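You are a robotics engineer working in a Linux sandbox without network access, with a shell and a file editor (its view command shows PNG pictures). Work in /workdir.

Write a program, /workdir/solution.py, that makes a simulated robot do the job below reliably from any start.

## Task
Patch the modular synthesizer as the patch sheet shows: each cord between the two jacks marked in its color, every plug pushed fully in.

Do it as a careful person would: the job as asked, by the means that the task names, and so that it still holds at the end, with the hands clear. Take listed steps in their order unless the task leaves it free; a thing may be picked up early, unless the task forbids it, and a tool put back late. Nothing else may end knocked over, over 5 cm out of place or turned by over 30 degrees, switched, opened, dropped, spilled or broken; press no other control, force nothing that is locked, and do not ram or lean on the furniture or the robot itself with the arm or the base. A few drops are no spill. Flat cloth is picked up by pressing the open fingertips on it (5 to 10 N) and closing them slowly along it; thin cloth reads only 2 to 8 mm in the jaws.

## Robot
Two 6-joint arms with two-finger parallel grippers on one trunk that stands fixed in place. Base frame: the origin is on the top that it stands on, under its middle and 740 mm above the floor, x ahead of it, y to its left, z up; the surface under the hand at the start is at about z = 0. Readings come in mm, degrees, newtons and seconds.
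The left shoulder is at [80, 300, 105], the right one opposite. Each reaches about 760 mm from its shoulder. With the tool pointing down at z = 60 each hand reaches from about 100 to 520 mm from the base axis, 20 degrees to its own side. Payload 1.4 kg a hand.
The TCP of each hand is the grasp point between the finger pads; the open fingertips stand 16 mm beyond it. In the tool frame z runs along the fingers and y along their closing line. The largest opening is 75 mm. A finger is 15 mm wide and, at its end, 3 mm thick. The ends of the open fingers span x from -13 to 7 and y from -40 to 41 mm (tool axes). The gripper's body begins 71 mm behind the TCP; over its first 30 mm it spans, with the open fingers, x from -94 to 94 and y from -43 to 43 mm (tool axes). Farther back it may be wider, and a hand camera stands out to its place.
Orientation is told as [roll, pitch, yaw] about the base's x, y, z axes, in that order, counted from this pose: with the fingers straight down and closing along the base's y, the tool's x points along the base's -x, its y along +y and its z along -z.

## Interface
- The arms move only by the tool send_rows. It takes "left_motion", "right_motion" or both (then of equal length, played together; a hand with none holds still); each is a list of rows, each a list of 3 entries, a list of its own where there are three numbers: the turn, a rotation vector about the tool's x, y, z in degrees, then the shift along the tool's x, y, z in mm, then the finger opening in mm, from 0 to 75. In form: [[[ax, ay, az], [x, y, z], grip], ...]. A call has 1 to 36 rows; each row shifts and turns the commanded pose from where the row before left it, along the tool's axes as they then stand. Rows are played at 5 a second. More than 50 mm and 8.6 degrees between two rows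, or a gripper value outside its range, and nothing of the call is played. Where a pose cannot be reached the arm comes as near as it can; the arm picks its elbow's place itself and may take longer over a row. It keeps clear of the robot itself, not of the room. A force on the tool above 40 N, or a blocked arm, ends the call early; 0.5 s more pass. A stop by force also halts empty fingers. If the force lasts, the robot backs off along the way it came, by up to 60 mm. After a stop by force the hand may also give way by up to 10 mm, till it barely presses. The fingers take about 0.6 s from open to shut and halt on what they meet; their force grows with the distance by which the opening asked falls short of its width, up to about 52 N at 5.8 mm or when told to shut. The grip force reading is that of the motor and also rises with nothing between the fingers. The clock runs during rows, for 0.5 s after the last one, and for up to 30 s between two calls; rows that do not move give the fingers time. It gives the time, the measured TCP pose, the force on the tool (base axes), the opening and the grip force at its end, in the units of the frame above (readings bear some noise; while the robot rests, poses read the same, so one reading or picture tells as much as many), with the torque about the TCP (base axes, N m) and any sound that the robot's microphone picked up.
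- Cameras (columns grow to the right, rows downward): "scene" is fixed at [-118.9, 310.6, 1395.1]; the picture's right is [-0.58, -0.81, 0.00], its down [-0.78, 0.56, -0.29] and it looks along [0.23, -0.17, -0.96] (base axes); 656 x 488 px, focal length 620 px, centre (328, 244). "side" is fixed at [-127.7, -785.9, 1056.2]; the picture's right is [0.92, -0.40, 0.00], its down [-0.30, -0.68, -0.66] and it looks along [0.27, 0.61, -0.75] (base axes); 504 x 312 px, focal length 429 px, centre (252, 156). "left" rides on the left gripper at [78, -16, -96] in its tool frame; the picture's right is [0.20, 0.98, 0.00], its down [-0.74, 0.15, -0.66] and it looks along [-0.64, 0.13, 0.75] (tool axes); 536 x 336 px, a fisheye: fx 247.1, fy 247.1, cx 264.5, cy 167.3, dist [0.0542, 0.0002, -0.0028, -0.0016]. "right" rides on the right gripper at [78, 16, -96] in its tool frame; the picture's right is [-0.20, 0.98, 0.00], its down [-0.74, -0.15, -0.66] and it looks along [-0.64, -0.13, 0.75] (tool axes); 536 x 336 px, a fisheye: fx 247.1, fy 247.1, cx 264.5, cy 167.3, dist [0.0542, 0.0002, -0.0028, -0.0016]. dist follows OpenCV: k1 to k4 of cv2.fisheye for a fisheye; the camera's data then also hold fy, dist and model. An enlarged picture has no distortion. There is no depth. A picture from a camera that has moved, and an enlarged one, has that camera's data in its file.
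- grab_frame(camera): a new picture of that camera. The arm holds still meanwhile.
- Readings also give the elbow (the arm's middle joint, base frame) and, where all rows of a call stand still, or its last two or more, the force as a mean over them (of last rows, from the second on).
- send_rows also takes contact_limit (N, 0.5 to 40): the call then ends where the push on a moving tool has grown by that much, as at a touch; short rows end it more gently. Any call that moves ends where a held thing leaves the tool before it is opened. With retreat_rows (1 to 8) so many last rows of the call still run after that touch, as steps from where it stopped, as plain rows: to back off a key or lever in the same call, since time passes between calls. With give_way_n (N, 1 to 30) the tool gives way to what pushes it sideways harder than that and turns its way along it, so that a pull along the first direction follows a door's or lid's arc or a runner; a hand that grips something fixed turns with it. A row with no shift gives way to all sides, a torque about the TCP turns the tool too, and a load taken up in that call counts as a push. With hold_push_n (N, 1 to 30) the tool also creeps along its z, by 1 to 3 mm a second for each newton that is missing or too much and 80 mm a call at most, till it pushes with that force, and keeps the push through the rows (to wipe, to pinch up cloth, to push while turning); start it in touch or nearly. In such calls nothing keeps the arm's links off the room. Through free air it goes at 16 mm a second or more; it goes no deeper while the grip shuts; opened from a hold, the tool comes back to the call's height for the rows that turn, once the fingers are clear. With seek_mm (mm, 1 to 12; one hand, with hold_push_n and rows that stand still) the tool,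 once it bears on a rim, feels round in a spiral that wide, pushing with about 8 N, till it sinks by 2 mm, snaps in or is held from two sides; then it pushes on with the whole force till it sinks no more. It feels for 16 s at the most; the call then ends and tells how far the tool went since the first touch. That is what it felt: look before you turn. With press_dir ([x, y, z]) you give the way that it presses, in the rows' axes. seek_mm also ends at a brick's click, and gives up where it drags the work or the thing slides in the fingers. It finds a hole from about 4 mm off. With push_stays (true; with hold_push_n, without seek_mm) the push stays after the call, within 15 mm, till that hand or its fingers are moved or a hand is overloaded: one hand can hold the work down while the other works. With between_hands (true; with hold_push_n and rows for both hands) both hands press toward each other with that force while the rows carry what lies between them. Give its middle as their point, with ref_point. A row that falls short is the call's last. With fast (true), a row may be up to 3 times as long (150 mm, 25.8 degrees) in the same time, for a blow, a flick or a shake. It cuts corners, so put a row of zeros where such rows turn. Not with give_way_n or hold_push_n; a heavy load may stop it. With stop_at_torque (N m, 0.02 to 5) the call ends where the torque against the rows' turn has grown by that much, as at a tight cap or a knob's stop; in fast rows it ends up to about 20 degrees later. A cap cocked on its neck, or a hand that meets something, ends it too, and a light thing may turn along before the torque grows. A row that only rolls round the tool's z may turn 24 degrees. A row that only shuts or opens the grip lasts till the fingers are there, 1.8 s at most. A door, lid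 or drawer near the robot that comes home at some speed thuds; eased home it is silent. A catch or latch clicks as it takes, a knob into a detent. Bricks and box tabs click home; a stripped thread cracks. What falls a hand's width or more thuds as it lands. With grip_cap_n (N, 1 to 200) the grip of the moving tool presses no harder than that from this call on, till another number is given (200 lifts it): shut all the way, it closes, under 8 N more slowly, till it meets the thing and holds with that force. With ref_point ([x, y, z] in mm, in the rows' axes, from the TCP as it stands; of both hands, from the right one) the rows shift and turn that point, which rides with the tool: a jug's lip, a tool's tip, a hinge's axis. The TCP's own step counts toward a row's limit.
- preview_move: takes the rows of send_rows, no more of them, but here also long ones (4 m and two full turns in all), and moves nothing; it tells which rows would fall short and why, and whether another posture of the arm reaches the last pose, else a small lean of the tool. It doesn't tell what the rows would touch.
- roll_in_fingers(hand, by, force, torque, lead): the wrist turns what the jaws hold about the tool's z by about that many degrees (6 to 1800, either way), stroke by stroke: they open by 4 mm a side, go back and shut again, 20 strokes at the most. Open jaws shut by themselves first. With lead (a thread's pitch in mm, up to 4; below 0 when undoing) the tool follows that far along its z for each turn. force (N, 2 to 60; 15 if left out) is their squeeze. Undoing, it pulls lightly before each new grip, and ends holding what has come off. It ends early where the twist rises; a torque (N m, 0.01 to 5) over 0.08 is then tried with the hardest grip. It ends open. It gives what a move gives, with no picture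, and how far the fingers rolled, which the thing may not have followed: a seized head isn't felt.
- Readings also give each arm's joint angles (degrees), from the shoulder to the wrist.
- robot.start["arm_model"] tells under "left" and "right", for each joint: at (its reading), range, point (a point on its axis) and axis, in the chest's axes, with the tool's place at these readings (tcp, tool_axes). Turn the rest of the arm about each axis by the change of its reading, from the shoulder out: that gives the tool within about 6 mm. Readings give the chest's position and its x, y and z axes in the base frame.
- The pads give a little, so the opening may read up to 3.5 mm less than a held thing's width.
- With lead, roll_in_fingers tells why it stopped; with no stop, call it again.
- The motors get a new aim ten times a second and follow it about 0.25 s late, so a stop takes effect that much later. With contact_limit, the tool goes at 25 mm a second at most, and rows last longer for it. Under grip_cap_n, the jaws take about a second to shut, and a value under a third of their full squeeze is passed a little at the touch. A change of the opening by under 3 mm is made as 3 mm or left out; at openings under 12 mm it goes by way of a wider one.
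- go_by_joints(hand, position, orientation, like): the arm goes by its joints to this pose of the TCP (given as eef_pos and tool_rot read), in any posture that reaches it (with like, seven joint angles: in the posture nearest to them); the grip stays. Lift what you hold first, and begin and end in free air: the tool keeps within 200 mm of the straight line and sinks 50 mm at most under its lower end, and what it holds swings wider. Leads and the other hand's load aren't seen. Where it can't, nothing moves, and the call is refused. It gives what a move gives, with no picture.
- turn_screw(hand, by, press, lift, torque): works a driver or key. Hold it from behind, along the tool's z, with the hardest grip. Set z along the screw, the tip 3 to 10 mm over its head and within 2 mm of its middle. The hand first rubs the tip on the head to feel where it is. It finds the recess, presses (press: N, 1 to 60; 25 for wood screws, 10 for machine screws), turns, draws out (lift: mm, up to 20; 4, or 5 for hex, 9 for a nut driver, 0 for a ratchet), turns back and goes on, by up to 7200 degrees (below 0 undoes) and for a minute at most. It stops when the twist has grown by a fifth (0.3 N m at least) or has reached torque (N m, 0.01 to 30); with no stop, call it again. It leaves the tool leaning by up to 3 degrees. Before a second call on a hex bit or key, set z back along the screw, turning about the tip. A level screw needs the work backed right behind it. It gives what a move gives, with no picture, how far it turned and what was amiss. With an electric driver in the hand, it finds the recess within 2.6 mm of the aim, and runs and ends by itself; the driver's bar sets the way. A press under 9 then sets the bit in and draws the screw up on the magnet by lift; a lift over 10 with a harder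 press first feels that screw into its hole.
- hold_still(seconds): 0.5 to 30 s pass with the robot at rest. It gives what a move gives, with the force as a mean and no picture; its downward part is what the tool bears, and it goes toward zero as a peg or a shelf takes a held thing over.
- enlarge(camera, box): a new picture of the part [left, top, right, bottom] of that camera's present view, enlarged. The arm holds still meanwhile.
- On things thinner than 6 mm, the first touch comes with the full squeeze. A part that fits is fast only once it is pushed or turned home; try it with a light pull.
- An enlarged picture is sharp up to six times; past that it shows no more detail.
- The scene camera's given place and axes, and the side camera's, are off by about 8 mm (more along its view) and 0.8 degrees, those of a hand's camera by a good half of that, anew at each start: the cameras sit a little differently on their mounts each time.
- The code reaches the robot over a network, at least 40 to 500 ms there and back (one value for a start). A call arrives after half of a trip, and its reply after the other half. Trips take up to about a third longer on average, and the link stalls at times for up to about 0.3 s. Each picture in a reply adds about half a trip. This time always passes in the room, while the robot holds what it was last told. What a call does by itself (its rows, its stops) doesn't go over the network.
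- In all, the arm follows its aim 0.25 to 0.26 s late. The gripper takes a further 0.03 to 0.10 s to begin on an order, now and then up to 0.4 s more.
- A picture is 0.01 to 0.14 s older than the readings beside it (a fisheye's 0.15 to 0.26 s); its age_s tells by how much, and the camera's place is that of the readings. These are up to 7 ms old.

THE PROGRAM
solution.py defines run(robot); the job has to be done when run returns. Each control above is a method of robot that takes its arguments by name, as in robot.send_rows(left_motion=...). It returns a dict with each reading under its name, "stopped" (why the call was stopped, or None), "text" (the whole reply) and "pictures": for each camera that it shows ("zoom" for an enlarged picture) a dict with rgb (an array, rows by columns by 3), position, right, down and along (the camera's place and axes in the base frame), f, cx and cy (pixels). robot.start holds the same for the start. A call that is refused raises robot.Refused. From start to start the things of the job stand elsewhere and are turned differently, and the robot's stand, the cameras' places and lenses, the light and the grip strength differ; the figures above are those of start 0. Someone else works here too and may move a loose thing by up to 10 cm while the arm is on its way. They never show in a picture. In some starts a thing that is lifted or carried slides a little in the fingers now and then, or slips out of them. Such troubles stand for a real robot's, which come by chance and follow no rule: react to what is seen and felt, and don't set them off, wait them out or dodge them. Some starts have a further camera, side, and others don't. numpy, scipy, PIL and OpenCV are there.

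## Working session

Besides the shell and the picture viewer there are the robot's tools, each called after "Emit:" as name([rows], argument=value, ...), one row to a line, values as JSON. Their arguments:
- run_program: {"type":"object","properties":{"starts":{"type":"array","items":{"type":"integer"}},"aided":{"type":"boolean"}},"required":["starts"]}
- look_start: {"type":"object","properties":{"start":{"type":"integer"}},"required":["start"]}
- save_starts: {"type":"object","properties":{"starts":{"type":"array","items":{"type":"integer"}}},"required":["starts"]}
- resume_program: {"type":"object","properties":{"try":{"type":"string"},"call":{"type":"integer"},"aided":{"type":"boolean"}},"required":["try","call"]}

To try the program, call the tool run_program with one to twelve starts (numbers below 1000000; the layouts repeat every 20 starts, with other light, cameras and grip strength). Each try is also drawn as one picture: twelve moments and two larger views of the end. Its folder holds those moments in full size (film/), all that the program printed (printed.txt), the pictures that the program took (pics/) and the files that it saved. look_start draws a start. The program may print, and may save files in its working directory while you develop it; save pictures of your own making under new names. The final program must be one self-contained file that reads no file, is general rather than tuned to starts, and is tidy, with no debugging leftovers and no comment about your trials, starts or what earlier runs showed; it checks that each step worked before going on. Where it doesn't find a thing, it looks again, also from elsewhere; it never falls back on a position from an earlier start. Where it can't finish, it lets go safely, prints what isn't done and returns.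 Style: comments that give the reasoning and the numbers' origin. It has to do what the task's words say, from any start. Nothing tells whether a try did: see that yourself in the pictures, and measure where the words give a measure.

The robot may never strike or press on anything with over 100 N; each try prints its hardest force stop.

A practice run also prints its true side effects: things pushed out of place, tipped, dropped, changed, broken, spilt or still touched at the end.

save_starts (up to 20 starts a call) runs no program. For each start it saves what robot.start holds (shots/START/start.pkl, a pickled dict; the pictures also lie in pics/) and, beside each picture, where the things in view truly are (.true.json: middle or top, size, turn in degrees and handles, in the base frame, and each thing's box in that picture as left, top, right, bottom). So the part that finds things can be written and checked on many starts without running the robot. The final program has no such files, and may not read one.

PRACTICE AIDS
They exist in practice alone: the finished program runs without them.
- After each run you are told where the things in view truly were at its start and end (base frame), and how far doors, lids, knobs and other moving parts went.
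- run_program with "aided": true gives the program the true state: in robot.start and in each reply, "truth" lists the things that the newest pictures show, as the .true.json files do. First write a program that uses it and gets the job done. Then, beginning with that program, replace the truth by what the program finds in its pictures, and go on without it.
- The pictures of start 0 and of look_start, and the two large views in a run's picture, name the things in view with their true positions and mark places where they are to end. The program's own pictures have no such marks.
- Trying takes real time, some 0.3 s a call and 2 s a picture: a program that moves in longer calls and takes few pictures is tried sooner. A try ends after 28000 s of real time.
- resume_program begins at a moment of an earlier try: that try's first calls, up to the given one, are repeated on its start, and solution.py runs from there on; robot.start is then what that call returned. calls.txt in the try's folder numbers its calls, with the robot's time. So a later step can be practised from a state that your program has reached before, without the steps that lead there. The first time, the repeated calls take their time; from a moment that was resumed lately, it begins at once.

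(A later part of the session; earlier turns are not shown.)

```bash
cd /workdir; wc -l m/*.py dbg.py lib.py; cat build.sh; ls runs/014_start0 runs/014_start0/pics; cat runs/014_start0/printed.txt | tail -30
```

```text
  164 m/a_geom.py
  168 m/b_panel.py
  180 m/c_plug.py
   48 m/d_sheet.py
  255 m/e_arm.py
  223 m/f_plan.py
  380 m/g_job.py
   55 dbg.py
   20 lib.py
 1493 total
#!/bin/sh
cd /workdir
if [ "$1" = final ]; then cat m/*.py > solution.py; else cat m/*.py dbg.py > solution.py; fi
python3 -c "compile(open('solution.py').read(),'s','exec')"
runs/014_start0:
calls.txt
film
film.png
log.txt
pics
printed.txt
solution.py

runs/014_start0/pics:
000_left.json
000_left.png
000_right.json
000_right.png
000_scene.json
000_scene.png
000_side.json
000_side.png
007_scene.json
007_scene.png
008_zoom.json
008_zoom.png
009_zoom.json
009_zoom.png
010_scene.json
010_scene.png
011_zoom.json
011_zoom.png
012_zoom.json
012_zoom.png
013_scene.json
013_scene.png
014_zoom.json
014_zoom.png
015_zoom.json
015_zoom.png
Traceback (most recent call last):
  File "solution.py", line 1418, in run
    Job(robot).work()
    ~~~~~~~~~~~~~~~^^
  File "solution.py", line 1442, in g
    r=f(*a,**k)
  File "solution.py", line 1403, in work
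    self.prepare()
    ~~~~~~~~~~~~^^
  File "solution.py", line 1391, in prepare
    self.panel = self.find_panel()
                 ~~~~~~~~~~~~~~~^^
  File "solution.py", line 1120, in find_panel
    raise Trouble('the synthesizer was not found')
<run_path>.Trouble: the synthesizer was not found
```

```bash
cd /workdir; cat m/a_geom.py m/b_panel.py lib.py dbg.py
```

```text
"""Patch a modular synthesizer as its patch sheet shows.

The fixed camera finds the synthesizer, the sheet and the plugs. The arms' readings are off by
centimetres, so each hand first learns its own errors from pictures of the front panel. A plug is
picked off the mat with a light pinch, swung upright between the pads against the synthesizer's
back wall, measured in the hand camera, set into its jack and pushed until it snaps home.
A plug that is too far from its jack, or lies the wrong way round, is first laid down nearer.

Lengths are in mm, angles in degrees, forces in N. "The world" is the base frame as the fixed
camera sees it.
"""
import copy
import itertools
import re
from dataclasses import dataclass

import cv2
import numpy as np
from scipy.optimize import least_squares
from scipy.spatial.transform import Rotation

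UP = np.array([0.0, 0.0, 1.0])
TOOL_DOWN = np.diag([-1.0, 1.0, -1.0])  # the tool's axes at orientation [0, 0, 0]


class Trouble(Exception):
    """A step did not work; the caller looks again and tries anew."""


class Unreachable(Trouble):
    """A pose lies outside the joints' range."""


# ---------------------------------------------------------------------------------- geometry

def norm(v):
    return np.linalg.norm(v, axis=-1)


def unit(v):
    v = np.asarray(v, float)
    return v / (norm(v)[..., None] + 1e-12)


def turn(vector):
    """Rotation matrix of a rotation vector."""
    return cv2.Rodrigues(np.radians(np.asarray(vector, float)))[0]


def turn_vector(matrix):
    return Rotation.from_matrix(matrix).as_rotvec(degrees=True)


def heading(azimuth, rise=0.0):
    """Unit vectors from their azimuth and their angle above the horizontal."""
    a, r = np.broadcast_arrays(np.radians(azimuth), np.radians(rise))
    return np.stack([np.cos(a) * np.cos(r), np.sin(a) * np.cos(r), np.sin(r)], -1)


def azimuth_of(v):
    return np.degrees(np.arctan2(v[1], v[0]))


def wrapped(angle):
    return (angle + 180) % 360 - 180


def to_segment(points, a, b):
    """Distance of points from the segment a-b."""
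    t = np.clip((points - a) @ (b - a) / ((b - a) @ (b - a) + 1e-9), 0, 1)
    return norm(points - a - t[..., None] * (b - a))


def to_box(points, low, high):
    """Distance of points from a box, negative inside."""
    d = np.maximum(np.subtract(low, points), points - high)
    return norm(np.maximum(d, 0)) + np.minimum(d.max(-1), 0)


def grid(x0, x1, y0, y1, z, per_mm):
    """Points of a level rectangle, laid out like a picture from above: x up, y to the left."""
    x, y = np.meshgrid(x1 - np.arange((x1 - x0) * per_mm) / per_mm,
                       y1 - np.arange((y1 - y0) * per_mm) / per_mm, indexing='ij')
    return np.stack([x, y, np.full_like(x, z)], -1)


def fine_peak(score, row, column):
    """(column, row) of a peak to a fraction of a pixel, by a parabola through its neighbours."""
    def shift(left, middle, right):
        return 0.5 * (left - right) / min(left - 2 * middle + right, -1e-9)
    return np.array([column + shift(*score[row, column - 1:column + 2]),
                     row + shift(*score[row - 1:row + 2, column])])


class View:
    """A picture with the camera that took it; the columns of R are right, down and along."""

    def __init__(self, picture):
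        self.rgb = picture['rgb']
        self.p = np.array(picture['position'], float)
        axes = np.stack([picture['right'], picture['down'], picture['along']], 1)
        self.R = Rotation.from_matrix(axes).as_matrix()
        self.f = picture['f']
        self.centre = np.array([picture['cx'], picture['cy']])
        self.fisheye = np.array(picture['dist']) if picture.get('model') == 'fisheye' else None
        self.size = np.array(self.rgb.shape[1::-1])
        self.maps = {}  # what has been worked out from the picture

    def placed(self, p, R):
        view = copy.copy(self)
        view.p, view.R = p, R
        return view

    def moved(self, change):
        """The same picture with the camera shifted by change[:3] and turned by change[3:]."""
        return self.placed(self.p + change[:3], turn(change[3:6]) @ self.R)

    def _bent(self, angle):
        return angle * np.polyval(np.r_[self.fisheye[::-1], 1], angle * angle)

    def pixel(self, points):
        d = (np.asarray(points, float) - self.p) @ self.R
        if self.fisheye is None:
            return self.centre + self.f * d[..., :2] / np.maximum(d[..., 2:], 1e-3)
        r = norm(d[..., :2]) + 1e-9
        angle = np.minimum(np.arctan2(r, d[..., 2]), 1.6)
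        return self.centre + self.f * d[..., :2] * (self._bent(angle) / r)[..., None]

    def ray(self, pixels):
        m = (np.asarray(pixels, float) - self.centre) / self.f
        if self.fisheye is None:
            return np.concatenate([m, np.ones_like(m[..., :1])], -1) @ self.R.T
        r, table = norm(m)[..., None] + 1e-9, np.linspace(0, 1.6, 400)
        angle = np.interp(r, self._bent(table), table)
        return np.concatenate([m * np.sin(angle) / r, np.cos(angle)], -1) @ self.R.T

    def at_height(self, pixels, z):
        d = self.ray(pixels)
        return self.p + d * ((z - self.p[2]) / np.minimum(d[..., 2], -1e-3))[..., None]

    def sees(self, points, margin=0):
        uv = self.pixel(points)
        return ((uv > margin) & (uv < self.size - 1 - margin)).all(-1)

    def sample(self, image, points):
        """What an image of this view holds where the points (rows by columns by 3) appear."""
        uv = self.pixel(points).astype(np.float32)
        return cv2.remap(image, uv[..., 0], uv[..., 1], cv2.INTER_LINEAR)

    def box_round(self, point, radius, square):
        """A box for enlarge that shows so many mm to each side of the point, if it can."""
        half = np.full(2, self.f * radius / norm(point - self.p))
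        if not square:
            half[0] *= self.size[0] / self.size[1]
        half = half * min(1, (self.size / 2 / half).min())
        middle = np.clip(self.pixel(point), half, self.size - half)
        return [int(v) for v in np.r_[middle - half, middle + half]]

    @property
    def whiteness(self):
        """The weakest colour channel: print and metal are bright in it, coloured cords dark."""
        return self.rgb.min(2).astype(np.float32)


# ------------------------------------------------------------------------------ the synthesizer
# Measured in pictures. The panel's frame has its origin on the panel in the middle of the front
# row of jacks, x toward the back and y to the left.

MAT_TOP, PANEL_TOP = 9.0, 61.0
JACKS = np.array([[46.0 * row, 154.0 - 44 * column, 0.5] for row in (0, 1) for column in range(8)])
KNOBS = np.array([[102.0, 154.0 - 44 * column, 0] for column in range(8)])
KNOB_RADIUS, KNOB_HEIGHT = 11.0, 17.0
FRONT_WALL, BACK_WALL, HALF_WIDTH = -31.0, 139.0, 191.0  # the width with the wooden cheeks
MAT_FRONT, MAT_BACK, MAT_HALF_WIDTH = -75.0, 260.0, 455.0


def jack_name(jack):
    return f"{('front', 'back')[jack // 8]} jack {jack % 8 + 1}"


def rough_panel(view):
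    """Origin and yaw of the dark panel amid its light mat, to a centimetre or two."""
    per_mm, best = 0.25, (-np.inf, None, None)
    shape = grid(FRONT_WALL - 36, BACK_WALL + 28, -220, 220, 0, per_mm)
    inside = to_box(shape, [FRONT_WALL - 6, -184, -1], [BACK_WALL, 184, 1]) < 0
    weights = (~inside / (~inside).sum() - inside / inside.sum()).astype(np.float32)
    ground = cv2.morphologyEx(view.rgb.max(2), cv2.MORPH_OPEN, np.ones((9, 9)))  # print removed
    ground = np.log(ground + 10.0).astype(np.float32)
    for yaw in range(-40, 41, 4):
        points = grid(40, 720, -700, 700, PANEL_TOP, per_mm) @ turn(yaw * UP).T
        image = np.where(view.sees(points), view.sample(ground, points), np.median(ground))
        _, top, _, (column, row) = cv2.minMaxLoc(cv2.matchTemplate(image, weights, cv2.TM_CCORR))
        if top > best[0]:
            best = top, points[row, column] - turn(yaw * UP) @ shape[0, 0], yaw
    return best[1:]


def nut_map(view, points, per_mm):
    """How much each of these points looks like the middle of a jack's bright nut."""
    n = int(9 * per_mm)
    r = np.hypot(*np.mgrid[-n:n + 1, -n:n + 1]) / per_mm
    ring = cv2.GaussianBlur(((r > 3.5) & (r < 6.6)).astype(np.float32), (0, 0), 0.8)
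    image = cv2.copyMakeBorder(view.sample(view.whiteness, points), n, n, n, n,
                               cv2.BORDER_REPLICATE)
    return cv2.matchTemplate(image, ring, cv2.TM_CCOEFF_NORMED) * view.sees(points, 15)


class Panel:
    """Where the panel is, how it looks, and from that where any camera is that sees it."""

    PER_MM = 3.0
    # Patches with print in them: both halves of each jack's label, and each knob's label.
    MARKS = np.array([[x, y + side, 0] for x in (-15.5, 30.5) for y in JACKS[:8, 1]
                      for side in (-8, 8)] + [[83, y, 0] for y in JACKS[:8, 1]])

    def __init__(self, views, origin, yaw):
        """From enlarged views of the fixed camera and a rough pose."""
        self.o, self.R = origin, turn(yaw * UP)
        nuts = self._nuts(views)

        def misfit(x):
            jacks = JACKS @ turn(x[8] * UP).T + [x[6], x[7], 0]
            errors = [views[k].moved(x).pixel(self.world(jacks[j])) - uv for k, j, uv in nuts]
            # The camera's own errors are about 8 mm and 0.8 degrees, mostly along its view.
            return np.r_[np.ravel(errors) / 0.3, x[:6] / [5, 5, 10, 0.5, 0.5, 0.5]]

        fit = least_squares(misfit, np.zeros(9), loss='soft_l1')
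        if len({j for _, j, _ in nuts}) < 13 or np.median(np.abs(fit.fun)) > 3:
            raise Trouble('the jacks were not found')
        self.o, self.R = self.world([fit.x[6], fit.x[7], 0]), self.R @ turn(fit.x[8] * UP)
        self.camera_error = fit.x[:6]
        points = self.world(grid(-40, 145, -185, 185, 0, self.PER_MM))
        views = [view.moved(self.camera_error) for view in views]
        weights = [cv2.distanceTransform(view.sees(points, 2).astype(np.uint8), cv2.DIST_L2, 3)
                   .clip(1e-6, 60) for view in views]
        self.texture = np.average([view.sample(view.whiteness, points) for view in views],
                                  0, weights).astype(np.float32)

    def _nuts(self, views):
        """(view, jack, pixel) for each nut seen, numbered by the grid that fits most of them."""
        points = grid(-70, 120, -230, 230, JACKS[0, 2], 2)
        seen = []
        for k, view in enumerate(views):
            score = nut_map(view, self.world(points), 2)
            peaks = (score == cv2.dilate(score, np.ones((31, 31)))) & (score > 0.5)
            for row, column in np.argwhere(peaks[1:-1, 1:-1]) + 1:
                seen.append((k, points[0, 0] - np.r_[fine_peak(score, row, column)[::-1], 0] / 2))
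        if len(seen) < 13:
            raise Trouble('the jacks were not found')
        places = np.array([place for _, place in seen])
        grids = (place + (JACKS - jack) @ turn(yaw * UP).T for place in places for jack in JACKS
                 if norm(place - jack) < 50 for yaw in (-3, -1.5, 0, 1.5, 3))
        best = min(grids, key=lambda g: norm(places[:, None] - g).min(0).clip(0, 6).sum())
        return [(k, norm(best - place).argmin(), views[k].pixel(self.world(place)))
                for k, place in seen if norm(best - place).min() < 6]

    def world(self, points):
        return np.asarray(points, float) @ self.R.T + self.o

    def local(self, points):
        return (np.asarray(points, float) - self.o) @ self.R

    def distance(self, points):
        """Of points from the case and its knobs."""
        on = self.local(points)
        case = to_box(on, [FRONT_WALL, -HALF_WIDTH, -PANEL_TOP], [BACK_WALL, HALF_WIDTH, 1])
        knobs = np.maximum(norm(on[..., None, :2] - KNOBS[:, :2]).min(-1) - KNOB_RADIUS,
                           on[..., 2] - KNOB_HEIGHT)
        return np.minimum(case, knobs)

    def _drawn(self, view):
        """The panel as this camera should see it."""
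        width, height = view.size
        pixels = np.stack(np.meshgrid(np.arange(2 * width), np.arange(2 * height)), -1) / 2 - 0.25
        on = self.local(view.at_height(pixels, self.o[2])).astype(np.float32)
        image = cv2.remap(self.texture, (185 - on[..., 1]) * self.PER_MM,
                          (145 - on[..., 0]) * self.PER_MM, cv2.INTER_LINEAR)
        image = cv2.resize(image, (int(width), int(height)), interpolation=cv2.INTER_AREA)
        return cv2.GaussianBlur(image, (0, 0), 0.6)

    def _matches(self, view, reach):
        """Marks and the pixels at which they are seen, sought within reach pixels."""
        drawn, image = self._drawn(view), view.whiteness
        if reach > 8:
            drawn, image = (cv2.GaussianBlur(i, (0, 0), 1.0) for i in (drawn, image))
        half = (8, 16) if reach > 20 else (6, 11)
        corners = np.array([[a * half[0], b * half[1], 0] for a in (-1, 1) for b in (-1, 1)])
        points, pixels = [], []
        for mark in self.MARKS:
            uv = view.pixel(self.world(mark + corners))
            if not view.sees(self.world(mark + corners), 1).all() or \
                    cv2.contourArea(cv2.convexHull(uv.astype(np.float32))) < 90:
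                continue
            (u0, v0), (u1, v1) = uv.min(0).astype(int), uv.max(0).astype(int) + 2
            left, top = max(u0 - reach, 0), max(v0 - reach, 0)
            score = cv2.matchTemplate(image[top:v1 + reach, left:u1 + reach],
                                      drawn[v0:v1, u0:u1], cv2.TM_CCOEFF_NORMED)
            _, best, _, (column, row) = cv2.minMaxLoc(score)
            if best > 0.6 and 0 < row < len(score) - 1 and 0 < column < len(score[0]) - 1:
                points.append(self.world(mark))
                pixels.append(view.pixel(points[-1]) + fine_peak(score, row, column)
                              + [left - u0, top - v0])
        return np.array(points), np.array(pixels)

    def locate(self, view, coarse):
        """The view with its camera where it truly was, or None."""
        change, rng = np.zeros(6), np.random.default_rng(0)
        for reach in (70, 14, 4, 3)[0 if coarse else 1:]:
            points, pixels = self._matches(view.moved(change), reach)
            if len(points) < 6:
                return None

            def errors(x):
                return view.moved(x).pixel(points) - pixels

            if reach > 8:
                # A wide search also finds wrong labels: keep the largest set that agrees.
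                now = errors(change)
                slope = np.stack([errors(change + d) - now for d in np.eye(6)], -1)
                agreeing = []
                for _ in range(200):
                    k = rng.choice(len(points), 3, replace=False)
                    A = np.vstack([slope[k].reshape(6, 6), np.diag([.1, .1, .1, .4, .4, .4])])
                    step = np.linalg.lstsq(A, np.r_[now[k].ravel(), np.zeros(6)], rcond=None)[0]
                    agreeing.append(norm(now - slope @ step) < 2 + reach / 20)
                keep = max(agreeing, key=np.sum)
                points, pixels = points[keep], pixels[keep]
            change = least_squares(lambda x: np.r_[errors(x).ravel(), x[:3] / 30, x[3:] / 8],
                                   change, loss='soft_l1', f_scale=0.4).x
        return view.moved(change) if (norm(errors(change)) < 0.6).sum() >= 8 else None


import glob,pickle,json,sys,time
for f in sorted(glob.glob('/workdir/m/*.py')): exec(compile(open(f).read(),f,'exec'))
np.set_printoptions(precision=1,suppress=True,linewidth=160)
def revive(o):
    if isinstance(o,dict) and 'cls' in o:
        x=object.__new__(globals()[o['cls']]); x.__dict__.update(o)
        if o['cls']=='View': x.maps={}
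        return x
    if isinstance(o,dict): return {k:revive(v) for k,v in o.items()}
    if isinstance(o,(list,tuple)): return [revive(i) for i in o]
    return o
def load(f): return revive(pickle.load(open(f,'rb')))
def start(n): return pickle.load(open(f'/workdir/shots/{n}/start.pkl','rb'))
def sheetof(ims,cols,w,out='/workdir/v/a.png'):
    ims=[cv2.resize(i,(w,int(i.shape[0]*w/i.shape[1])),interpolation=cv2.INTER_AREA) for i in ims]; h=max(i.shape[0] for i in ims)
    ims=[np.pad(i if i.ndim==3 else np.dstack([i]*3),((0,h-i.shape[0]),(0,0),(0,0))) for i in ims]; ims+=[ims[0]*0]*(-len(ims)%cols)
    cv2.imwrite(out,np.vstack([np.hstack(ims[k:k+cols]) for k in range(0,len(ims),cols)])[...,::-1].astype(np.uint8))
def dots(im,uv,c=(255,0,255),r=1):
    for u in np.reshape(uv,(-1,2)): cv2.circle(im,tuple(int(round(x*16)) for x in u),int(r*16),c,-1,cv2.LINE_AA,4)
    return im

# ---------------- development only
import pickle,time,os,functools
np.set_printoptions(precision=1,suppress=True,linewidth=200)
LOGF=open('log.txt','w'); J={}; T0=time.time()
def log(*a):
    j=J.get('job'); t=max(h.reply['time'] for h in j.hands) if j else 0
    print('%4.0f'%t,*a,file=LOGF,flush=True)
def fp(p,loc=True):
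    pan=J['job'].panel; m=pan.local(p.middle) if loc else p.middle; w=p.way@pan.R if loc else p.way
    return '%s%s az%.0f r%.0f s%.2f'%(p.colour[0],m.round().astype(int) if loc else m,azimuth_of(w)%360,np.degrees(np.arcsin(w[2])),p.score)
N=[0]
def save(tag,im):
    N[0]+=1; cv2.imwrite('d%03d_%s.jpg'%(N[0],tag),im[...,::-1],[1,85]); return N[0]
def draw(v,ps):
    im=v.rgb.copy()
    for p in ps:
        for u in v.pixel(outline_points(v,p.middle[None],p.way[None])[0])[0]: cv2.circle(im,tuple(int(x*16) for x in np.clip(u,-99,999)),24 if len(ps)==1 else 10,(255,0,255),-1,cv2.LINE_AA,4)
    return im
def wrap(cls,name,pre=None,post=None):
    f=getattr(cls,name) if cls else globals()[name]
    def g(*a,**k):
        if pre: pre(*a,**k)
        r=f(*a,**k)
        if post: post(r,*a,**k)
        return r
    setattr(cls,name,g) if cls else globals().__setitem__(name,g)
def hs(h): return '%s p%s f%s w%.1f'%(h.side[0],J['job'].panel.local(h.pose()[0]),h.force,h.width)
wrap(Job,'__init__',post=lambda r,s,robot:J.update(job=s))
wrap(Job,'calibrate',post=lambda r,s,h:log('cal',h.side,len(h.sightings),s.panel.o))
def _sv(r,s):
    n=save('survey',np.vstack([np.hstack([draw(v,s.plan.loose) for v in s.plan.views[k:k+2]]) for k in(0,2)]))
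    c=s.next_colour(); log('SURVEY',n,len(s.plan.loose),'of',12-len(s.seated),*[fp(p) for p in s.plan.loose if p.colour==c],'real %.0f'%(time.time()-T0))
wrap(Job,'survey',post=_sv)
def _fit(r,views,guess,side,spread,widths,tries=600,**k):
    if tries>200:
        n=save('fit',np.hstack([draw(v,[r]) for v in views])); tool=norm(guess.middle)<40
        log('     fit',n,fp(r,not tool),'seen',[int(is_seen(v,r)) for v in views])
wrap(None,'fit_plug',post=_fit)
wrap(Job,'pick',pre=lambda s,h,p,b=False:log(' pick',h.side,fp(p),b),post=lambda r,s,h,p,b=False:log(' picked',hs(h)))
wrap(Job,'swing_upright',post=lambda r,s,h,e:log(' swung',hs(h),'az %.0f'%(azimuth_of(h.pose()[1][:,0])%360)))
wrap(Job,'insert',pre=lambda s,h,j:log(' insert',j))
wrap(Job,'lay_down',pre=lambda s,h,p:log(' lay',h.side,fp(p)))
wrap(Job,'push_home',pre=lambda s,h,j:log('   push',hs(h),'az %.0f'%(azimuth_of(h.pose()[1][:,0])%360),'tip',s.panel.local(s.held.carried_by(*h.pose()).at(0))-JACKS[j]),post=lambda r,s,h,j:log('   seated' if j in s.seated else '   NOT SEATED',j))
wrap(None,'standing_height',post=lambda r,v,c,h:log('   height',r,save('stand',v.rgb)))
wrap(Hand,'command',post=lambda r,s,*a,**k:r and log('   heard',r,hs(s)))
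wrap(Hand,'take_bearings',post=lambda r,s,p:r or log('   no bearings'))
wrap(Hand,'settle',post=lambda r,s,p,R,w=0.7:w==0.7 and log('   settle',s.pose()[0]-p))
_print=print
def print(*a,**k):
    _print(*a,**k)
    if 'file' not in k: log('!!',*a)
def _end(r,s):
    save('end',s.scene_at(s.panel.world([70,0,0]),230).rgb); _print('seated',len(s.seated),'real %.0f'%(time.time()-T0))
wrap(Job,'work',post=_end)
```

```bash
cd /workdir; cat m/c_plug.py m/d_sheet.py m/e_arm.py
```

```text
# ------------------------------------------------------------------------------------ the plugs
# A quarter-inch plug, measured from its tip: the shaft, a metal collar, the coloured barrel and
# a tapered strain relief. Collar and barrel are equally thick.

COLLAR, BARREL, MIDDLE, RELIEF, PLUG_END = 30.0, 38.5, 50.0, 61.0, 72.0
SHAFT_RADIUS, BARREL_RADIUS = 3.175, 7.0
# Each colour's range of hue, and the saturation that the beige mat itself shows in that range.
COLOURS = {'red': (-15, 11, 0.1), 'orange': (19, 35, 0.3), 'yellow': (42, 66, 0.25),
           'green': (90, 155, 0.1), 'blue': (200, 240, 0.1), 'purple': (255, 310, 0.1)}


def colourfulness(rgb, colour):
    """How strongly each pixel shows this colour, from 0 to about 0.7."""
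    low, high, floor = COLOURS[colour]
    hue, saturation, value = cv2.split(cv2.cvtColor(rgb.astype(np.float32), cv2.COLOR_RGB2HSV))
    beyond = np.abs(wrapped(hue - (low + high) / 2)) - (high - low) / 2
    saturation = saturation * value / (value + 12)  # the hue of a nearly black pixel is noise
    return np.clip(1 - beyond / 6, 0, 1) * np.maximum(saturation - floor, 0)


def tint_of(view, colour):
    if colour not in view.maps:
        view.maps[colour] = colourfulness(view.rgb, colour)
    return view.maps[colour]


@dataclass
class Plug:
    colour: str
    middle: np.ndarray  # of the barrel
    way: np.ndarray  # unit vector toward the tip
    score: float = 0.0

    def at(self, from_tip):
        return self.middle + np.multiply.outer(MIDDLE - np.asarray(from_tip, float), self.way)

    def seen_from(self, p, R):
        return Plug(self.colour, (self.middle - p) @ R, self.way @ R, self.score)

    def carried_by(self, p, R):
        return Plug(self.colour, p + R @ self.middle, R @ self.way, self.score)


def outline():
    """The plug's edges in pieces of five points, and whether each piece bounds the colour.

    A point is: distance from the tip, offset to the side, offset toward the camera, the same for
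    an end face (whose far rim is the outline if it is turned to the camera), offset along the
    picture of the axis; then the outward direction, as to the side and along the axis.
    """
    pieces, t = [], np.linspace(0, 1, 5)

    def add(coloured, *columns):
        pieces.append((np.stack(np.broadcast_arrays(*columns), -1), coloured))

    for side in (-1, 1):
        for start in (3, 12, 21):
            add(False, start + 7 * t, side * SHAFT_RADIUS, 0, 0, 0, side, 0)
        add(False, COLLAR + 1 + 6 * t, side * BARREL_RADIUS, 0, 0, 0, side, 0)
        for start in (BARREL + 1, MIDDLE):
            add(True, start + 10 * t, side * BARREL_RADIUS, 0, 0, 0, side, 0)
        angle = side * np.radians(40 * t)
        add(False, SHAFT_RADIUS, SHAFT_RADIUS * np.sin(angle), 0, 0, SHAFT_RADIUS * np.cos(angle),
            np.sin(angle), np.cos(angle))
        for start in (5, 35):
            angle = side * np.radians(start + 25 * t)
            add(True, BARREL, BARREL_RADIUS * np.sin(angle), BARREL_RADIUS * np.cos(angle),
                0, 0, 0, 1)
        angle = side * np.radians(42 + 22 * t)
        across, depth = BARREL_RADIUS * np.sin(angle), BARREL_RADIUS * np.cos(angle)
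        add(False, COLLAR, across, 0, depth, 0, 0, 1)
        add(True, RELIEF, across, 0, -depth, 0, 0, -1)
    return np.concatenate([p for p, _ in pieces]), np.array([c for _, c in pieces])


OUTLINE, COLOURED = outline()


def outline_points(view, middles, ways):
    """The outline's points and outward directions for many poses of a plug."""
    sight = unit(middles - view.p)
    facing = np.sum(sight * ways, -1, keepdims=True)
    side = unit(np.cross(ways, sight))
    near, along = unit(facing * ways - sight), unit(ways - facing * sight)
    directions = np.stack([ways, side, near, near * np.sign(facing), along], 1)
    offsets = np.c_[MIDDLE - OUTLINE[:, 0], OUTLINE[:, 1:5]]
    return middles[:, None] + offsets @ directions, OUTLINE[:, 5:] @ np.stack([side, along], 1)


def edge_strengths(view, colour, middles, ways, width):
    """For many poses, the contrast across each piece of the outline, width mm to either side."""
    blur = round(max(0.6, 0.6 * width * view.f / norm(middles[0] - view.p)), 1)
    if (colour, blur) not in view.maps:
        # The logarithm makes an edge in the gripper's shadow count as much as one in the light.
        layers = np.dstack([tint_of(view, colour), np.log(view.rgb + 20.0) / 3])
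        view.maps[colour, blur] = cv2.GaussianBlur(layers.astype(np.float32), (0, 0), blur)
    points, outward = outline_points(view, middles, ways)
    inside, outside = points - width * outward, points + width * outward
    step = view.sample(view.maps[colour, blur], inside) - view.sample(view.maps[colour, blur],
                                                                     outside)
    step = step * (view.sees(inside) & view.sees(outside))[..., None]
    step = step.reshape(len(middles), -1, 5, 4).mean(2)
    return np.where(COLOURED, step[..., 0], norm(step[..., 1:]))


def outline_score(strengths, metal):
    """Roots keep a single strong edge from outvoting many weak ones."""
    roots = np.sign(strengths) * np.sqrt(np.abs(strengths) + 0.01) - 0.1
    return np.average(roots, -1, np.where(COLOURED, 1, metal))


def fit_plug(views, guess, side, spread, widths, tries=600):
    """The pose near a guess whose outline fits the views best, by ever narrower random trials.

    spread is how far the guess may be off: in mm along the plug, toward side and across both,
    then in degrees toward side and across. widths go from coarse to fine.
    """
    side = unit(side - guess.way * (side @ guess.way))
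    frame = np.array([guess.way, side, np.cross(guess.way, side)])
    rng, spread = np.random.default_rng(0), np.array(spread, float)
    mean, scatter = np.zeros(5), np.eye(5)
    for width in np.repeat(widths, 3):
        trials = rng.multivariate_normal(mean, scatter, tries)
        x = trials * spread
        middles, ways = guess.middle + x[:, :3] @ frame, heading(x[:, 3], x[:, 4]) @ frame
        # At a coarse width the shaft's reflections would mislead, so the colour leads there.
        scores = np.mean([outline_score(edge_strengths(view, guess.colour, middles, ways, width),
                                        0.4 if width > 1 else 1.0) for view in views], 0)
        order = np.argsort(0.004 * (trials ** 2).sum(1) - scores)[:tries // 10]
        mean = trials[order[:tries // 30]].mean(0)
        scatter = 1.5 * np.cov(trials[order].T) + np.diag(np.minimum(
            0.25 * width * np.array([1, 1, 1, 2, 2]) / spread, 0.5) ** 2)
    best = order[:tries // 30]
    return Plug(guess.colour, middles[best].mean(0), unit(ways[best].mean(0)), scores[order[0]])


def is_seen(view, plug):
    """Whether a fitted plug is real: its outline fits, and its barrel is coloured all over."""
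    side = unit(np.cross(plug.way, plug.middle - view.p))
    barrel = plug.at(np.linspace(BARREL + 5, RELIEF - 4, 7))[:, None] + \
        np.outer(np.linspace(-4.5, 4.5, 5), side)
    low, high = np.percentile(view.sample(tint_of(view, plug.colour), barrel), [25, 90])
    return plug.score > 0.17 and low > 0.45 * high > 0.03 and view.sees(plug.at([12, 62])).all()


def lying_plugs(view, colour, panel):
    """Plugs of a colour that lie in a view of the mat, however they are turned."""
    per_mm = view.f / norm(view.at_height(view.size / 2, MAT_TOP) - view.p)
    # A barrel is a spot of colour that is wider than the cord and narrower than the table.
    disc = cv2.getStructuringElement(cv2.MORPH_ELLIPSE, (int(3.5 * per_mm) * 2 + 1,) * 2)
    spots = cv2.morphologyEx(tint_of(view, colour), cv2.MORPH_OPEN, disc)
    spots = cv2.GaussianBlur(spots, (0, 0), 4 * per_mm)
    spots -= cv2.GaussianBlur(spots, (0, 0), 12 * per_mm)
    peaks = np.argwhere((spots == cv2.dilate(spots, disc, iterations=3)) & (spots > 0.015))
    places = []
    for row, column in sorted(peaks, key=lambda peak: -spots[tuple(peak)]):
        middle = view.at_height([column, row], PANEL_TOP + BARREL_RADIUS)
        if panel.distance(middle) > BARREL_RADIUS + 3:
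            middle = view.at_height([column, row], MAT_TOP + BARREL_RADIUS)
        if panel.local(middle)[0] < MAT_BACK + 30:  # the sheet has coloured spots too
            places.append(middle)
    ways, found = heading(np.arange(0, 360, 10)), []
    for middle in places[:5]:
        scores = outline_score(edge_strengths(view, colour, middle + 2 * ways, ways, 2.5), 0.7)
        fits = [fit_plug([view], Plug(colour, middle + 2 * way, way), np.cross(UP, way),
                         [3, 2, 1, 10, 10], (2, 1), 150)
                for way in (ways[scores.argmax()], -ways[scores.argmax()])]
        found.append(max(fits, key=lambda plug: plug.score))
    return [plug for plug in found if is_seen(view, plug)]


def standing_height(view, colour, hole):
    """How far a plug that stands in a jack is from fully in, or None if none is seen there."""
    heights = np.arange(-2, 26, 0.5)
    middles = hole + np.outer(MIDDLE - COLLAR + heights, UP)
    scores = outline_score(edge_strengths(view, colour, middles, np.tile(-UP, (len(heights), 1)),
                                          1.0), 0.0)
    return heights[scores.argmax()] if scores.max() > 0.15 else None


# ------------------------------------------------------------------------------------ the sheet
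# It leans back by 30 degrees behind the mat and draws the sixteen jacks as the panel has them:
# a coloured disc where a plug belongs, else a small dark dot. Places as measured on it, from the
# middle of the front row's drawing, with their heights over the table.

SHEET_DOTS = np.array([[25.0 * row, 168.0 - 48 * column, 103.0 + 43 * row]
                       for row in (0, 1) for column in range(8)])


def read_sheet(view, panel):
    """{colour: [jack, jack]} and where the sheet stands, or None if this view doesn't tell."""
    per_mm = view.f / norm(panel.world([370, 0, 60]) - view.p)
    image = view.rgb.astype(np.float32)
    paper = cv2.morphologyEx(image, cv2.MORPH_CLOSE, np.ones((int(24 * per_mm) | 1,) * 2))
    ink = (1 - (image / (paper + 1)).min(2)) * (paper.min(2) > 0.6 * paper.max(2))
    spots = cv2.GaussianBlur(ink, (0, 0), 2.5 * per_mm) - cv2.GaussianBlur(ink, (0, 0), 9 * per_mm)

    def search(xs, ys, yaws):
        shifts = np.array([[x, y, -PANEL_TOP] for x in xs for y in ys])
        best = -np.inf, None, None
        for yaw in yaws:
            dots = panel.world(shifts[:, None] + SHEET_DOTS @ turn(yaw * UP).T)
            # Every dot has to be there, so a strong one doesn't make up for a missing one.
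            score = np.tanh(view.sample(spots, dots) / 0.2).mean(1)
            if score.max() > best[0]:
                best = score.max(), (*shifts[score.argmax(), :2], yaw), dots[score.argmax()]
        return best

    _, (x, y, yaw), _ = search(np.arange(280, 500, 4), np.arange(-260, 260, 4), range(-30, 31, 2))
    near = np.arange(-4, 4.1, 1)
    score, _, dots = search(x + near, y + near, yaw + near / 3)
    if score < 0.6 or not view.sees(dots, 3).all():
        return None
    # Within 4 mm of a dot's middle a disc is all colour, while a line drawn across is not.
    on_sheet = np.array([unit(dots[0] - dots[1]), unit(dots[8] - dots[0])])
    patches = dots[:, None] + np.mgrid[-4:5, -4:5].reshape(2, -1).T @ on_sheet
    tints = np.array([np.median(view.sample(tint_of(view, colour), patches), 1)
                      for colour in COLOURS])
    patch = {}
    for jack in np.flatnonzero(tints.max(0) > 0.1):
        patch.setdefault(list(COLOURS)[tints[:, jack].argmax()], []).append(int(jack))
    unused = np.delete(view.sample(image.max(2) / (paper.max(2) + 1), patches).min(1),
                       sum(patch.values(), []))
    if not patch or any(len(jacks) != 2 for jacks in patch.values()) or (unused > 0.6).any():
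        return None
    return patch, dots


# ------------------------------------------------------------------------------------- the arms

JOINTS = [0, 1, 3, 4, 5, 6]  # the third of the seven readings is a dummy
# N m per radian, from the force readings against the lag behind the command.
STIFFNESS = np.array([80.0, 80, 80, 10, 10, 10])


class Chain:
    """An arm's joints as its readings have them."""

    def __init__(self, start, side):
        model, chest = start['arm_model'][side], np.array(start['chest position'])
        self.home, self.range = np.array(model['at'])[JOINTS], np.array(model['range'])[JOINTS]
        self.points = np.array(model['point'])[JOINTS] + chest
        self.axes = unit(np.array(model['axis'])[JOINTS])
        self.tcp = np.array(model['tcp']) + chest
        self.tool = Rotation.from_matrix(np.array(model['tool_axes']).T).as_matrix()

    def forward(self, q):
        """The tool's place and axes, and each joint's place and axis."""
        R, t, points, axes = np.eye(3), np.zeros(3), [], []
        for axis, point, angle in zip(self.axes, self.points, q - self.home):
            points.append(R @ point + t)
            axes.append(R @ axis)
            R = R @ turn(axis * angle)
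            t = points[-1] - R @ point
        return R @ self.tcp + t, R @ self.tool, np.array(points), np.array(axes)

    def inverse(self, p, R, q=None):
        """Joint angles for a pose, and how far they miss it (200 mm count as a radian)."""
        if q is None:
            # The first joint swings the arm toward the pose, the last one turns the tool on.
            swing = azimuth_of(p - self.points[0])
            q = np.array([swing * np.sign(self.axes[0, 2]), 15, 100, 55, 90,
                          wrapped(azimuth_of(-R[:, 0]) - swing) * np.sign(self.axes[5, 2])])
        for _ in range(40):
            P, Q, points, axes = self.forward(q)
            error = np.r_[p - P, 200 * np.radians(turn_vector(R @ Q.T))]
            J = np.vstack([np.cross(axes, P - points).T, 200 * axes.T])
            step = np.degrees(J.T @ np.linalg.solve(J @ J.T + 25 * np.eye(6), error))
            before, q = q, np.clip(q + step * min(1, 25 / np.abs(step).max()), *self.range.T)
            if np.abs(q - before).max() < 0.002:
                break
        return q, norm(error)

    def weight(self, q):
        """Roughly the torque (N m) with which each joint bears the links beyond it."""
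        P, R, points, axes = self.forward(q)
        middles = np.array([points[1:3].mean(0), points[2:4].mean(0), points[4], points[5],
                            P - R @ [46, 0, 95]])
        kilos = np.triu(np.tile([1.3, 1.0, 0.5, 0.4, 0.7], (6, 1)), -1)
        levers = np.cross(axes[:, None], points[:, None] - middles)[..., 2]
        return 9.8e-3 * (kilos * levers).sum(1)


class Hand:
    """An arm that knows where its tool truly is, and moves it there in spite of friction.

    Its errors are a vector that is fitted to where the hand camera finds itself over the panel.
    """

    # Each joint's offset, sag (per N m) and backlash; the camera's shift and turn on its mount;
    # the base's shift and tilt in the world. Means and spreads are from fits to many views.
    OFFSET, SAG, BACKLASH = slice(0, 6), slice(6, 12), slice(12, 18)
    MOUNT_SHIFT, MOUNT_TURN = slice(18, 21), slice(21, 24)
    BASE_SHIFT, BASE_TILT = slice(24, 27), slice(27, 29)
    MEAN = np.r_[np.zeros(6), 0, .06, .06, .3, .35, 0, -.15, -.07, -.03, -.03, -.07, -.04,
                 np.zeros(11)]
    SPREAD = np.r_[1, 1, 1, 2.5, 2, 3, .001, .04, .08, .15, .2, .001, [.04] * 6,
                   3, 3, 7, .4, .4, .4, 12, 12, 8, .25, .25]

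    def __init__(self, robot, side):
        self.robot, self.side, self.chain = robot, side, Chain(robot.start, side)
        self.errors, self.sightings = self.MEAN.copy(), []
        self.q, self.way = self.chain.home, np.zeros(6)  # way: where each joint is in its backlash
        # How far the command has to lead each joint to move it, upward and downward.
        self.friction = np.outer([1, -1], [.35, .9, .8, .7, .65, .6])
        self._read(robot.start)
        lens = View(robot.start['pictures'][side])
        self.mount_p, self.mount_R = (lens.p - self.p) @ self.R, self.R.T @ lens.R
        self.opening = min(self.width, 75.0)
        self._anchor()

    def _read(self, reply):
        def reading(name):
            return np.array(reply[f'{self.side}_{name}'], float)

        self.reply, self.width = reply, float(reading('gripper_width'))
        self.p, self.force = reading('eef_pos'), reading('contact_force')
        self.R = Rotation.from_euler('xyz', reading('tool_rot'), True).as_matrix() @ TOOL_DOWN
        q = self.chain.inverse(self.p, self.R, reading('joint angles')[JOINTS])[0]
        self.way = np.clip(self.way + (q - self.q) / 0.15, -1, 1)
        self.q = q

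    def _anchor(self):
        """Make the commanded pose, from which the rows count, a known one: the present."""
        self.aim_q, self.aim = self.q, (self.p, self.R)
        angles = Rotation.from_matrix(self.R @ TOOL_DOWN).as_euler('xyz', True)
        try:
            self._read(self.robot.go_by_joints(
                hand=self.side, position=self.p.tolist(), orientation=angles.tolist(),
                like=np.insert(self.q, 2, 0).tolist()))
        except self.robot.Refused:
            pass  # after a stop the command rests within millimetres of the tool anyway

    # ---- where the tool and the camera truly are

    def _true(self, q, way, weight, errors):
        q = q + errors[self.OFFSET] + errors[self.SAG] * weight + errors[self.BACKLASH] * way
        p, R = self.chain.forward(q)[:2]
        tilt, foot = turn(np.r_[errors[self.BASE_TILT], 0]), self.chain.points[0]
        return tilt @ (p - foot) + foot + errors[self.BASE_SHIFT], tilt @ R

    def _eye(self, p, R, errors):
        return (p + R @ (self.mount_p + self.mount_R @ errors[self.MOUNT_SHIFT]),
                R @ self.mount_R @ turn(errors[self.MOUNT_TURN]))

    def pose(self, q=None):
        """The tool's true pose, now or at other joint readings."""
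        q = self.q if q is None else q
        return self._true(q, self.way, self.chain.weight(q), self.errors)

    def _placed(self, picture):
        view = View(picture)
        p, R = self._eye(*self.pose(), self.errors)
        return view.placed(p, R @ (self.R @ self.mount_R).T @ view.R)

    def look(self):
        return self._placed(self.robot.grab_frame(camera=self.side)['pictures'][self.side])

    def look_at(self, point, radius):
        """An enlarged view of so many mm round a point."""
        lens = View(self.robot.start['pictures'][self.side])
        box = lens.placed(*self._eye(*self.pose(), self.errors)).box_round(point, radius, True)
        return self._placed(self.robot.enlarge(camera=self.side, box=box)['pictures']['zoom'])

    def take_bearings(self, panel):
        """Find the camera's place from the panel and learn from it; False if it wasn't seen."""
        view = self.look()
        found = len(self.sightings) >= 3 and panel.locate(view, False) or panel.locate(view, True)
        if not found:
            return False
        self.sightings.append((self.q, self.way, self.chain.weight(self.q), found.p, found.R))

        def misfit(z):
            errors, rows = self.MEAN + z * self.SPREAD, []
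            for q, way, weight, p, R in self.sightings:
                P, Q = self._eye(*self._true(q, way, weight, errors), errors)
                rows.append(np.r_[(P - p) / 0.4, cv2.Rodrigues(Q @ R.T)[0].ravel() / 0.002])
            rows[-1] = 4 * rows[-1]  # the next move is made here, so this view has to fit best
            return np.concatenate([z] + rows)

        z = least_squares(misfit, (self.errors - self.MEAN) / self.SPREAD, max_nfev=4).x
        self.errors = self.MEAN + z * self.SPREAD
        return True

    def joints_for(self, p, R, near=None, margin=2.0):
        """Joint readings that put the tool truly at this pose."""
        tilt, foot = turn(np.r_[self.errors[self.BASE_TILT], 0]), self.chain.points[0]
        q, miss = self.chain.inverse((p - foot - self.errors[self.BASE_SHIFT]) @ tilt + foot,
                                     tilt.T @ R, near)
        q = q - self.errors[self.OFFSET]
        q = q - self.errors[self.SAG] * self.chain.weight(q)
        if miss > 0.5 or self.room(q) < margin:
            raise Unreachable('out of reach')
        return q

    def room(self, q):
        """Degrees left to the nearest end of a joint's range."""
        return np.minimum(q - self.chain.range[:, 0], self.chain.range[:, 1] - q).min()

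    # ---- moving

    def rows_to(self, path):
        """Rows through these joint commands, each within 40 mm and 8 degrees."""
        rows, (p, R) = [], self.aim
        for q in path:
            P, Q = self.chain.forward(np.clip(q, *(self.chain.range + [0.7, -0.7]).T))[:2]
            spin = turn_vector(R.T @ Q)
            n = int(max(norm(P - p) / 40, norm(spin) / 8)) + 1
            rows += [[(spin / n).tolist(), ((P - p) @ R @ turn(spin * k / n) / n).tolist(),
                      self.opening] for k in range(n)]
            p, R = P, Q
        return rows, (p, R)

    def command(self, path=(), opening=None, rest=2, **options):
        """Send joint commands as they are, then rest for some rows. Returns what was heard."""
        if opening is not None:
            self.opening = float(opening)
        rows, aim = self.rows_to(path)
        rows += [[[0, 0, 0], [0, 0, 0], self.opening]] * rest
        heard = ''
        for k in range(0, len(rows), 36):
            reply = self.robot.send_rows(**{f'{self.side}_motion': rows[k:k + 36]}, **options)
            self._read(reply)
            heard += ' '.join(re.findall('heard:(.*)', reply['text']))
            if reply['stopped']:
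                self._anchor()
                raise Trouble(f"the {self.side} arm was stopped ({reply['stopped']})")
        self.aim = aim
        if len(path):
            self.aim_q = path[-1]
        return heard

    def follow(self, path, free=True, **options):
        """Go through joint readings, with the command ahead by each joint's friction."""
        backlash = self.errors[self.BACKLASH]
        commands, last = [], self.q + backlash * self.way
        for q in path:
            way = np.sign(q - last) * (np.abs(q - last) > 0.04)
            lead = np.select([way > 0, way < 0], self.friction,
                             np.clip(self.aim_q - self.q, *self.friction[::-1]))
            commands.append(q + lead - backlash * np.where(way == 0, self.way, way))
            last = q
        heard = self.command(commands, **options)
        if free:  # nothing was touched, so what is left of the lead is the friction here
            lag = np.clip(self.aim_q - self.q, -2.5, 2.5)
            self.friction = np.where([way > 0, way < 0], lag, self.friction)
        return heard

    def swing(self, *stops, **options):
        """Go to joint readings one after another, all joints evenly."""
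        path = [self.q]
        for q in stops:
            path += list(np.linspace(path[-1], q, int(np.abs(q - path[-1]).max() / 6) + 2)[1:])
        return self.follow(path[1:], **options)

    def line_path(self, q, *poses, step=25):
        """Joint readings along straight lines from q through true poses."""
        path, (p, R) = [q], self.pose(q)
        for P, Q in poses:
            spin = turn_vector(Q @ R.T)
            n = int(max(norm(P - p) / step, norm(spin) / 6)) + 1
            for t in np.arange(1, n + 1) / n:
                path.append(self.joints_for(p + t * (P - p), turn(t * spin) @ R, path[-1], 1))
            p, R = P, Q
        return path[1:]

    def line(self, *poses, step=25, **options):
        return self.follow(self.line_path(self.q, *poses, step=step), **options)

    def settle(self, p, R, within=0.7):
        """Go to a pose in free air, and again while friction leaves the tool off it."""
        for _ in range(4):
            self.line((p, R))
            if norm((self.pose()[0] - p) * [1, 1, 0.4]) < within:
                return

    def pushing(self, q, point, force):
        """The command that makes the tool, held at q, push with this force at a point of it."""
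        p, R, points, axes = self.chain.forward(q)
        torque = np.cross(axes, p + R @ point - points) @ force / 1000
        return q + np.degrees(torque / STIFFNESS)
```

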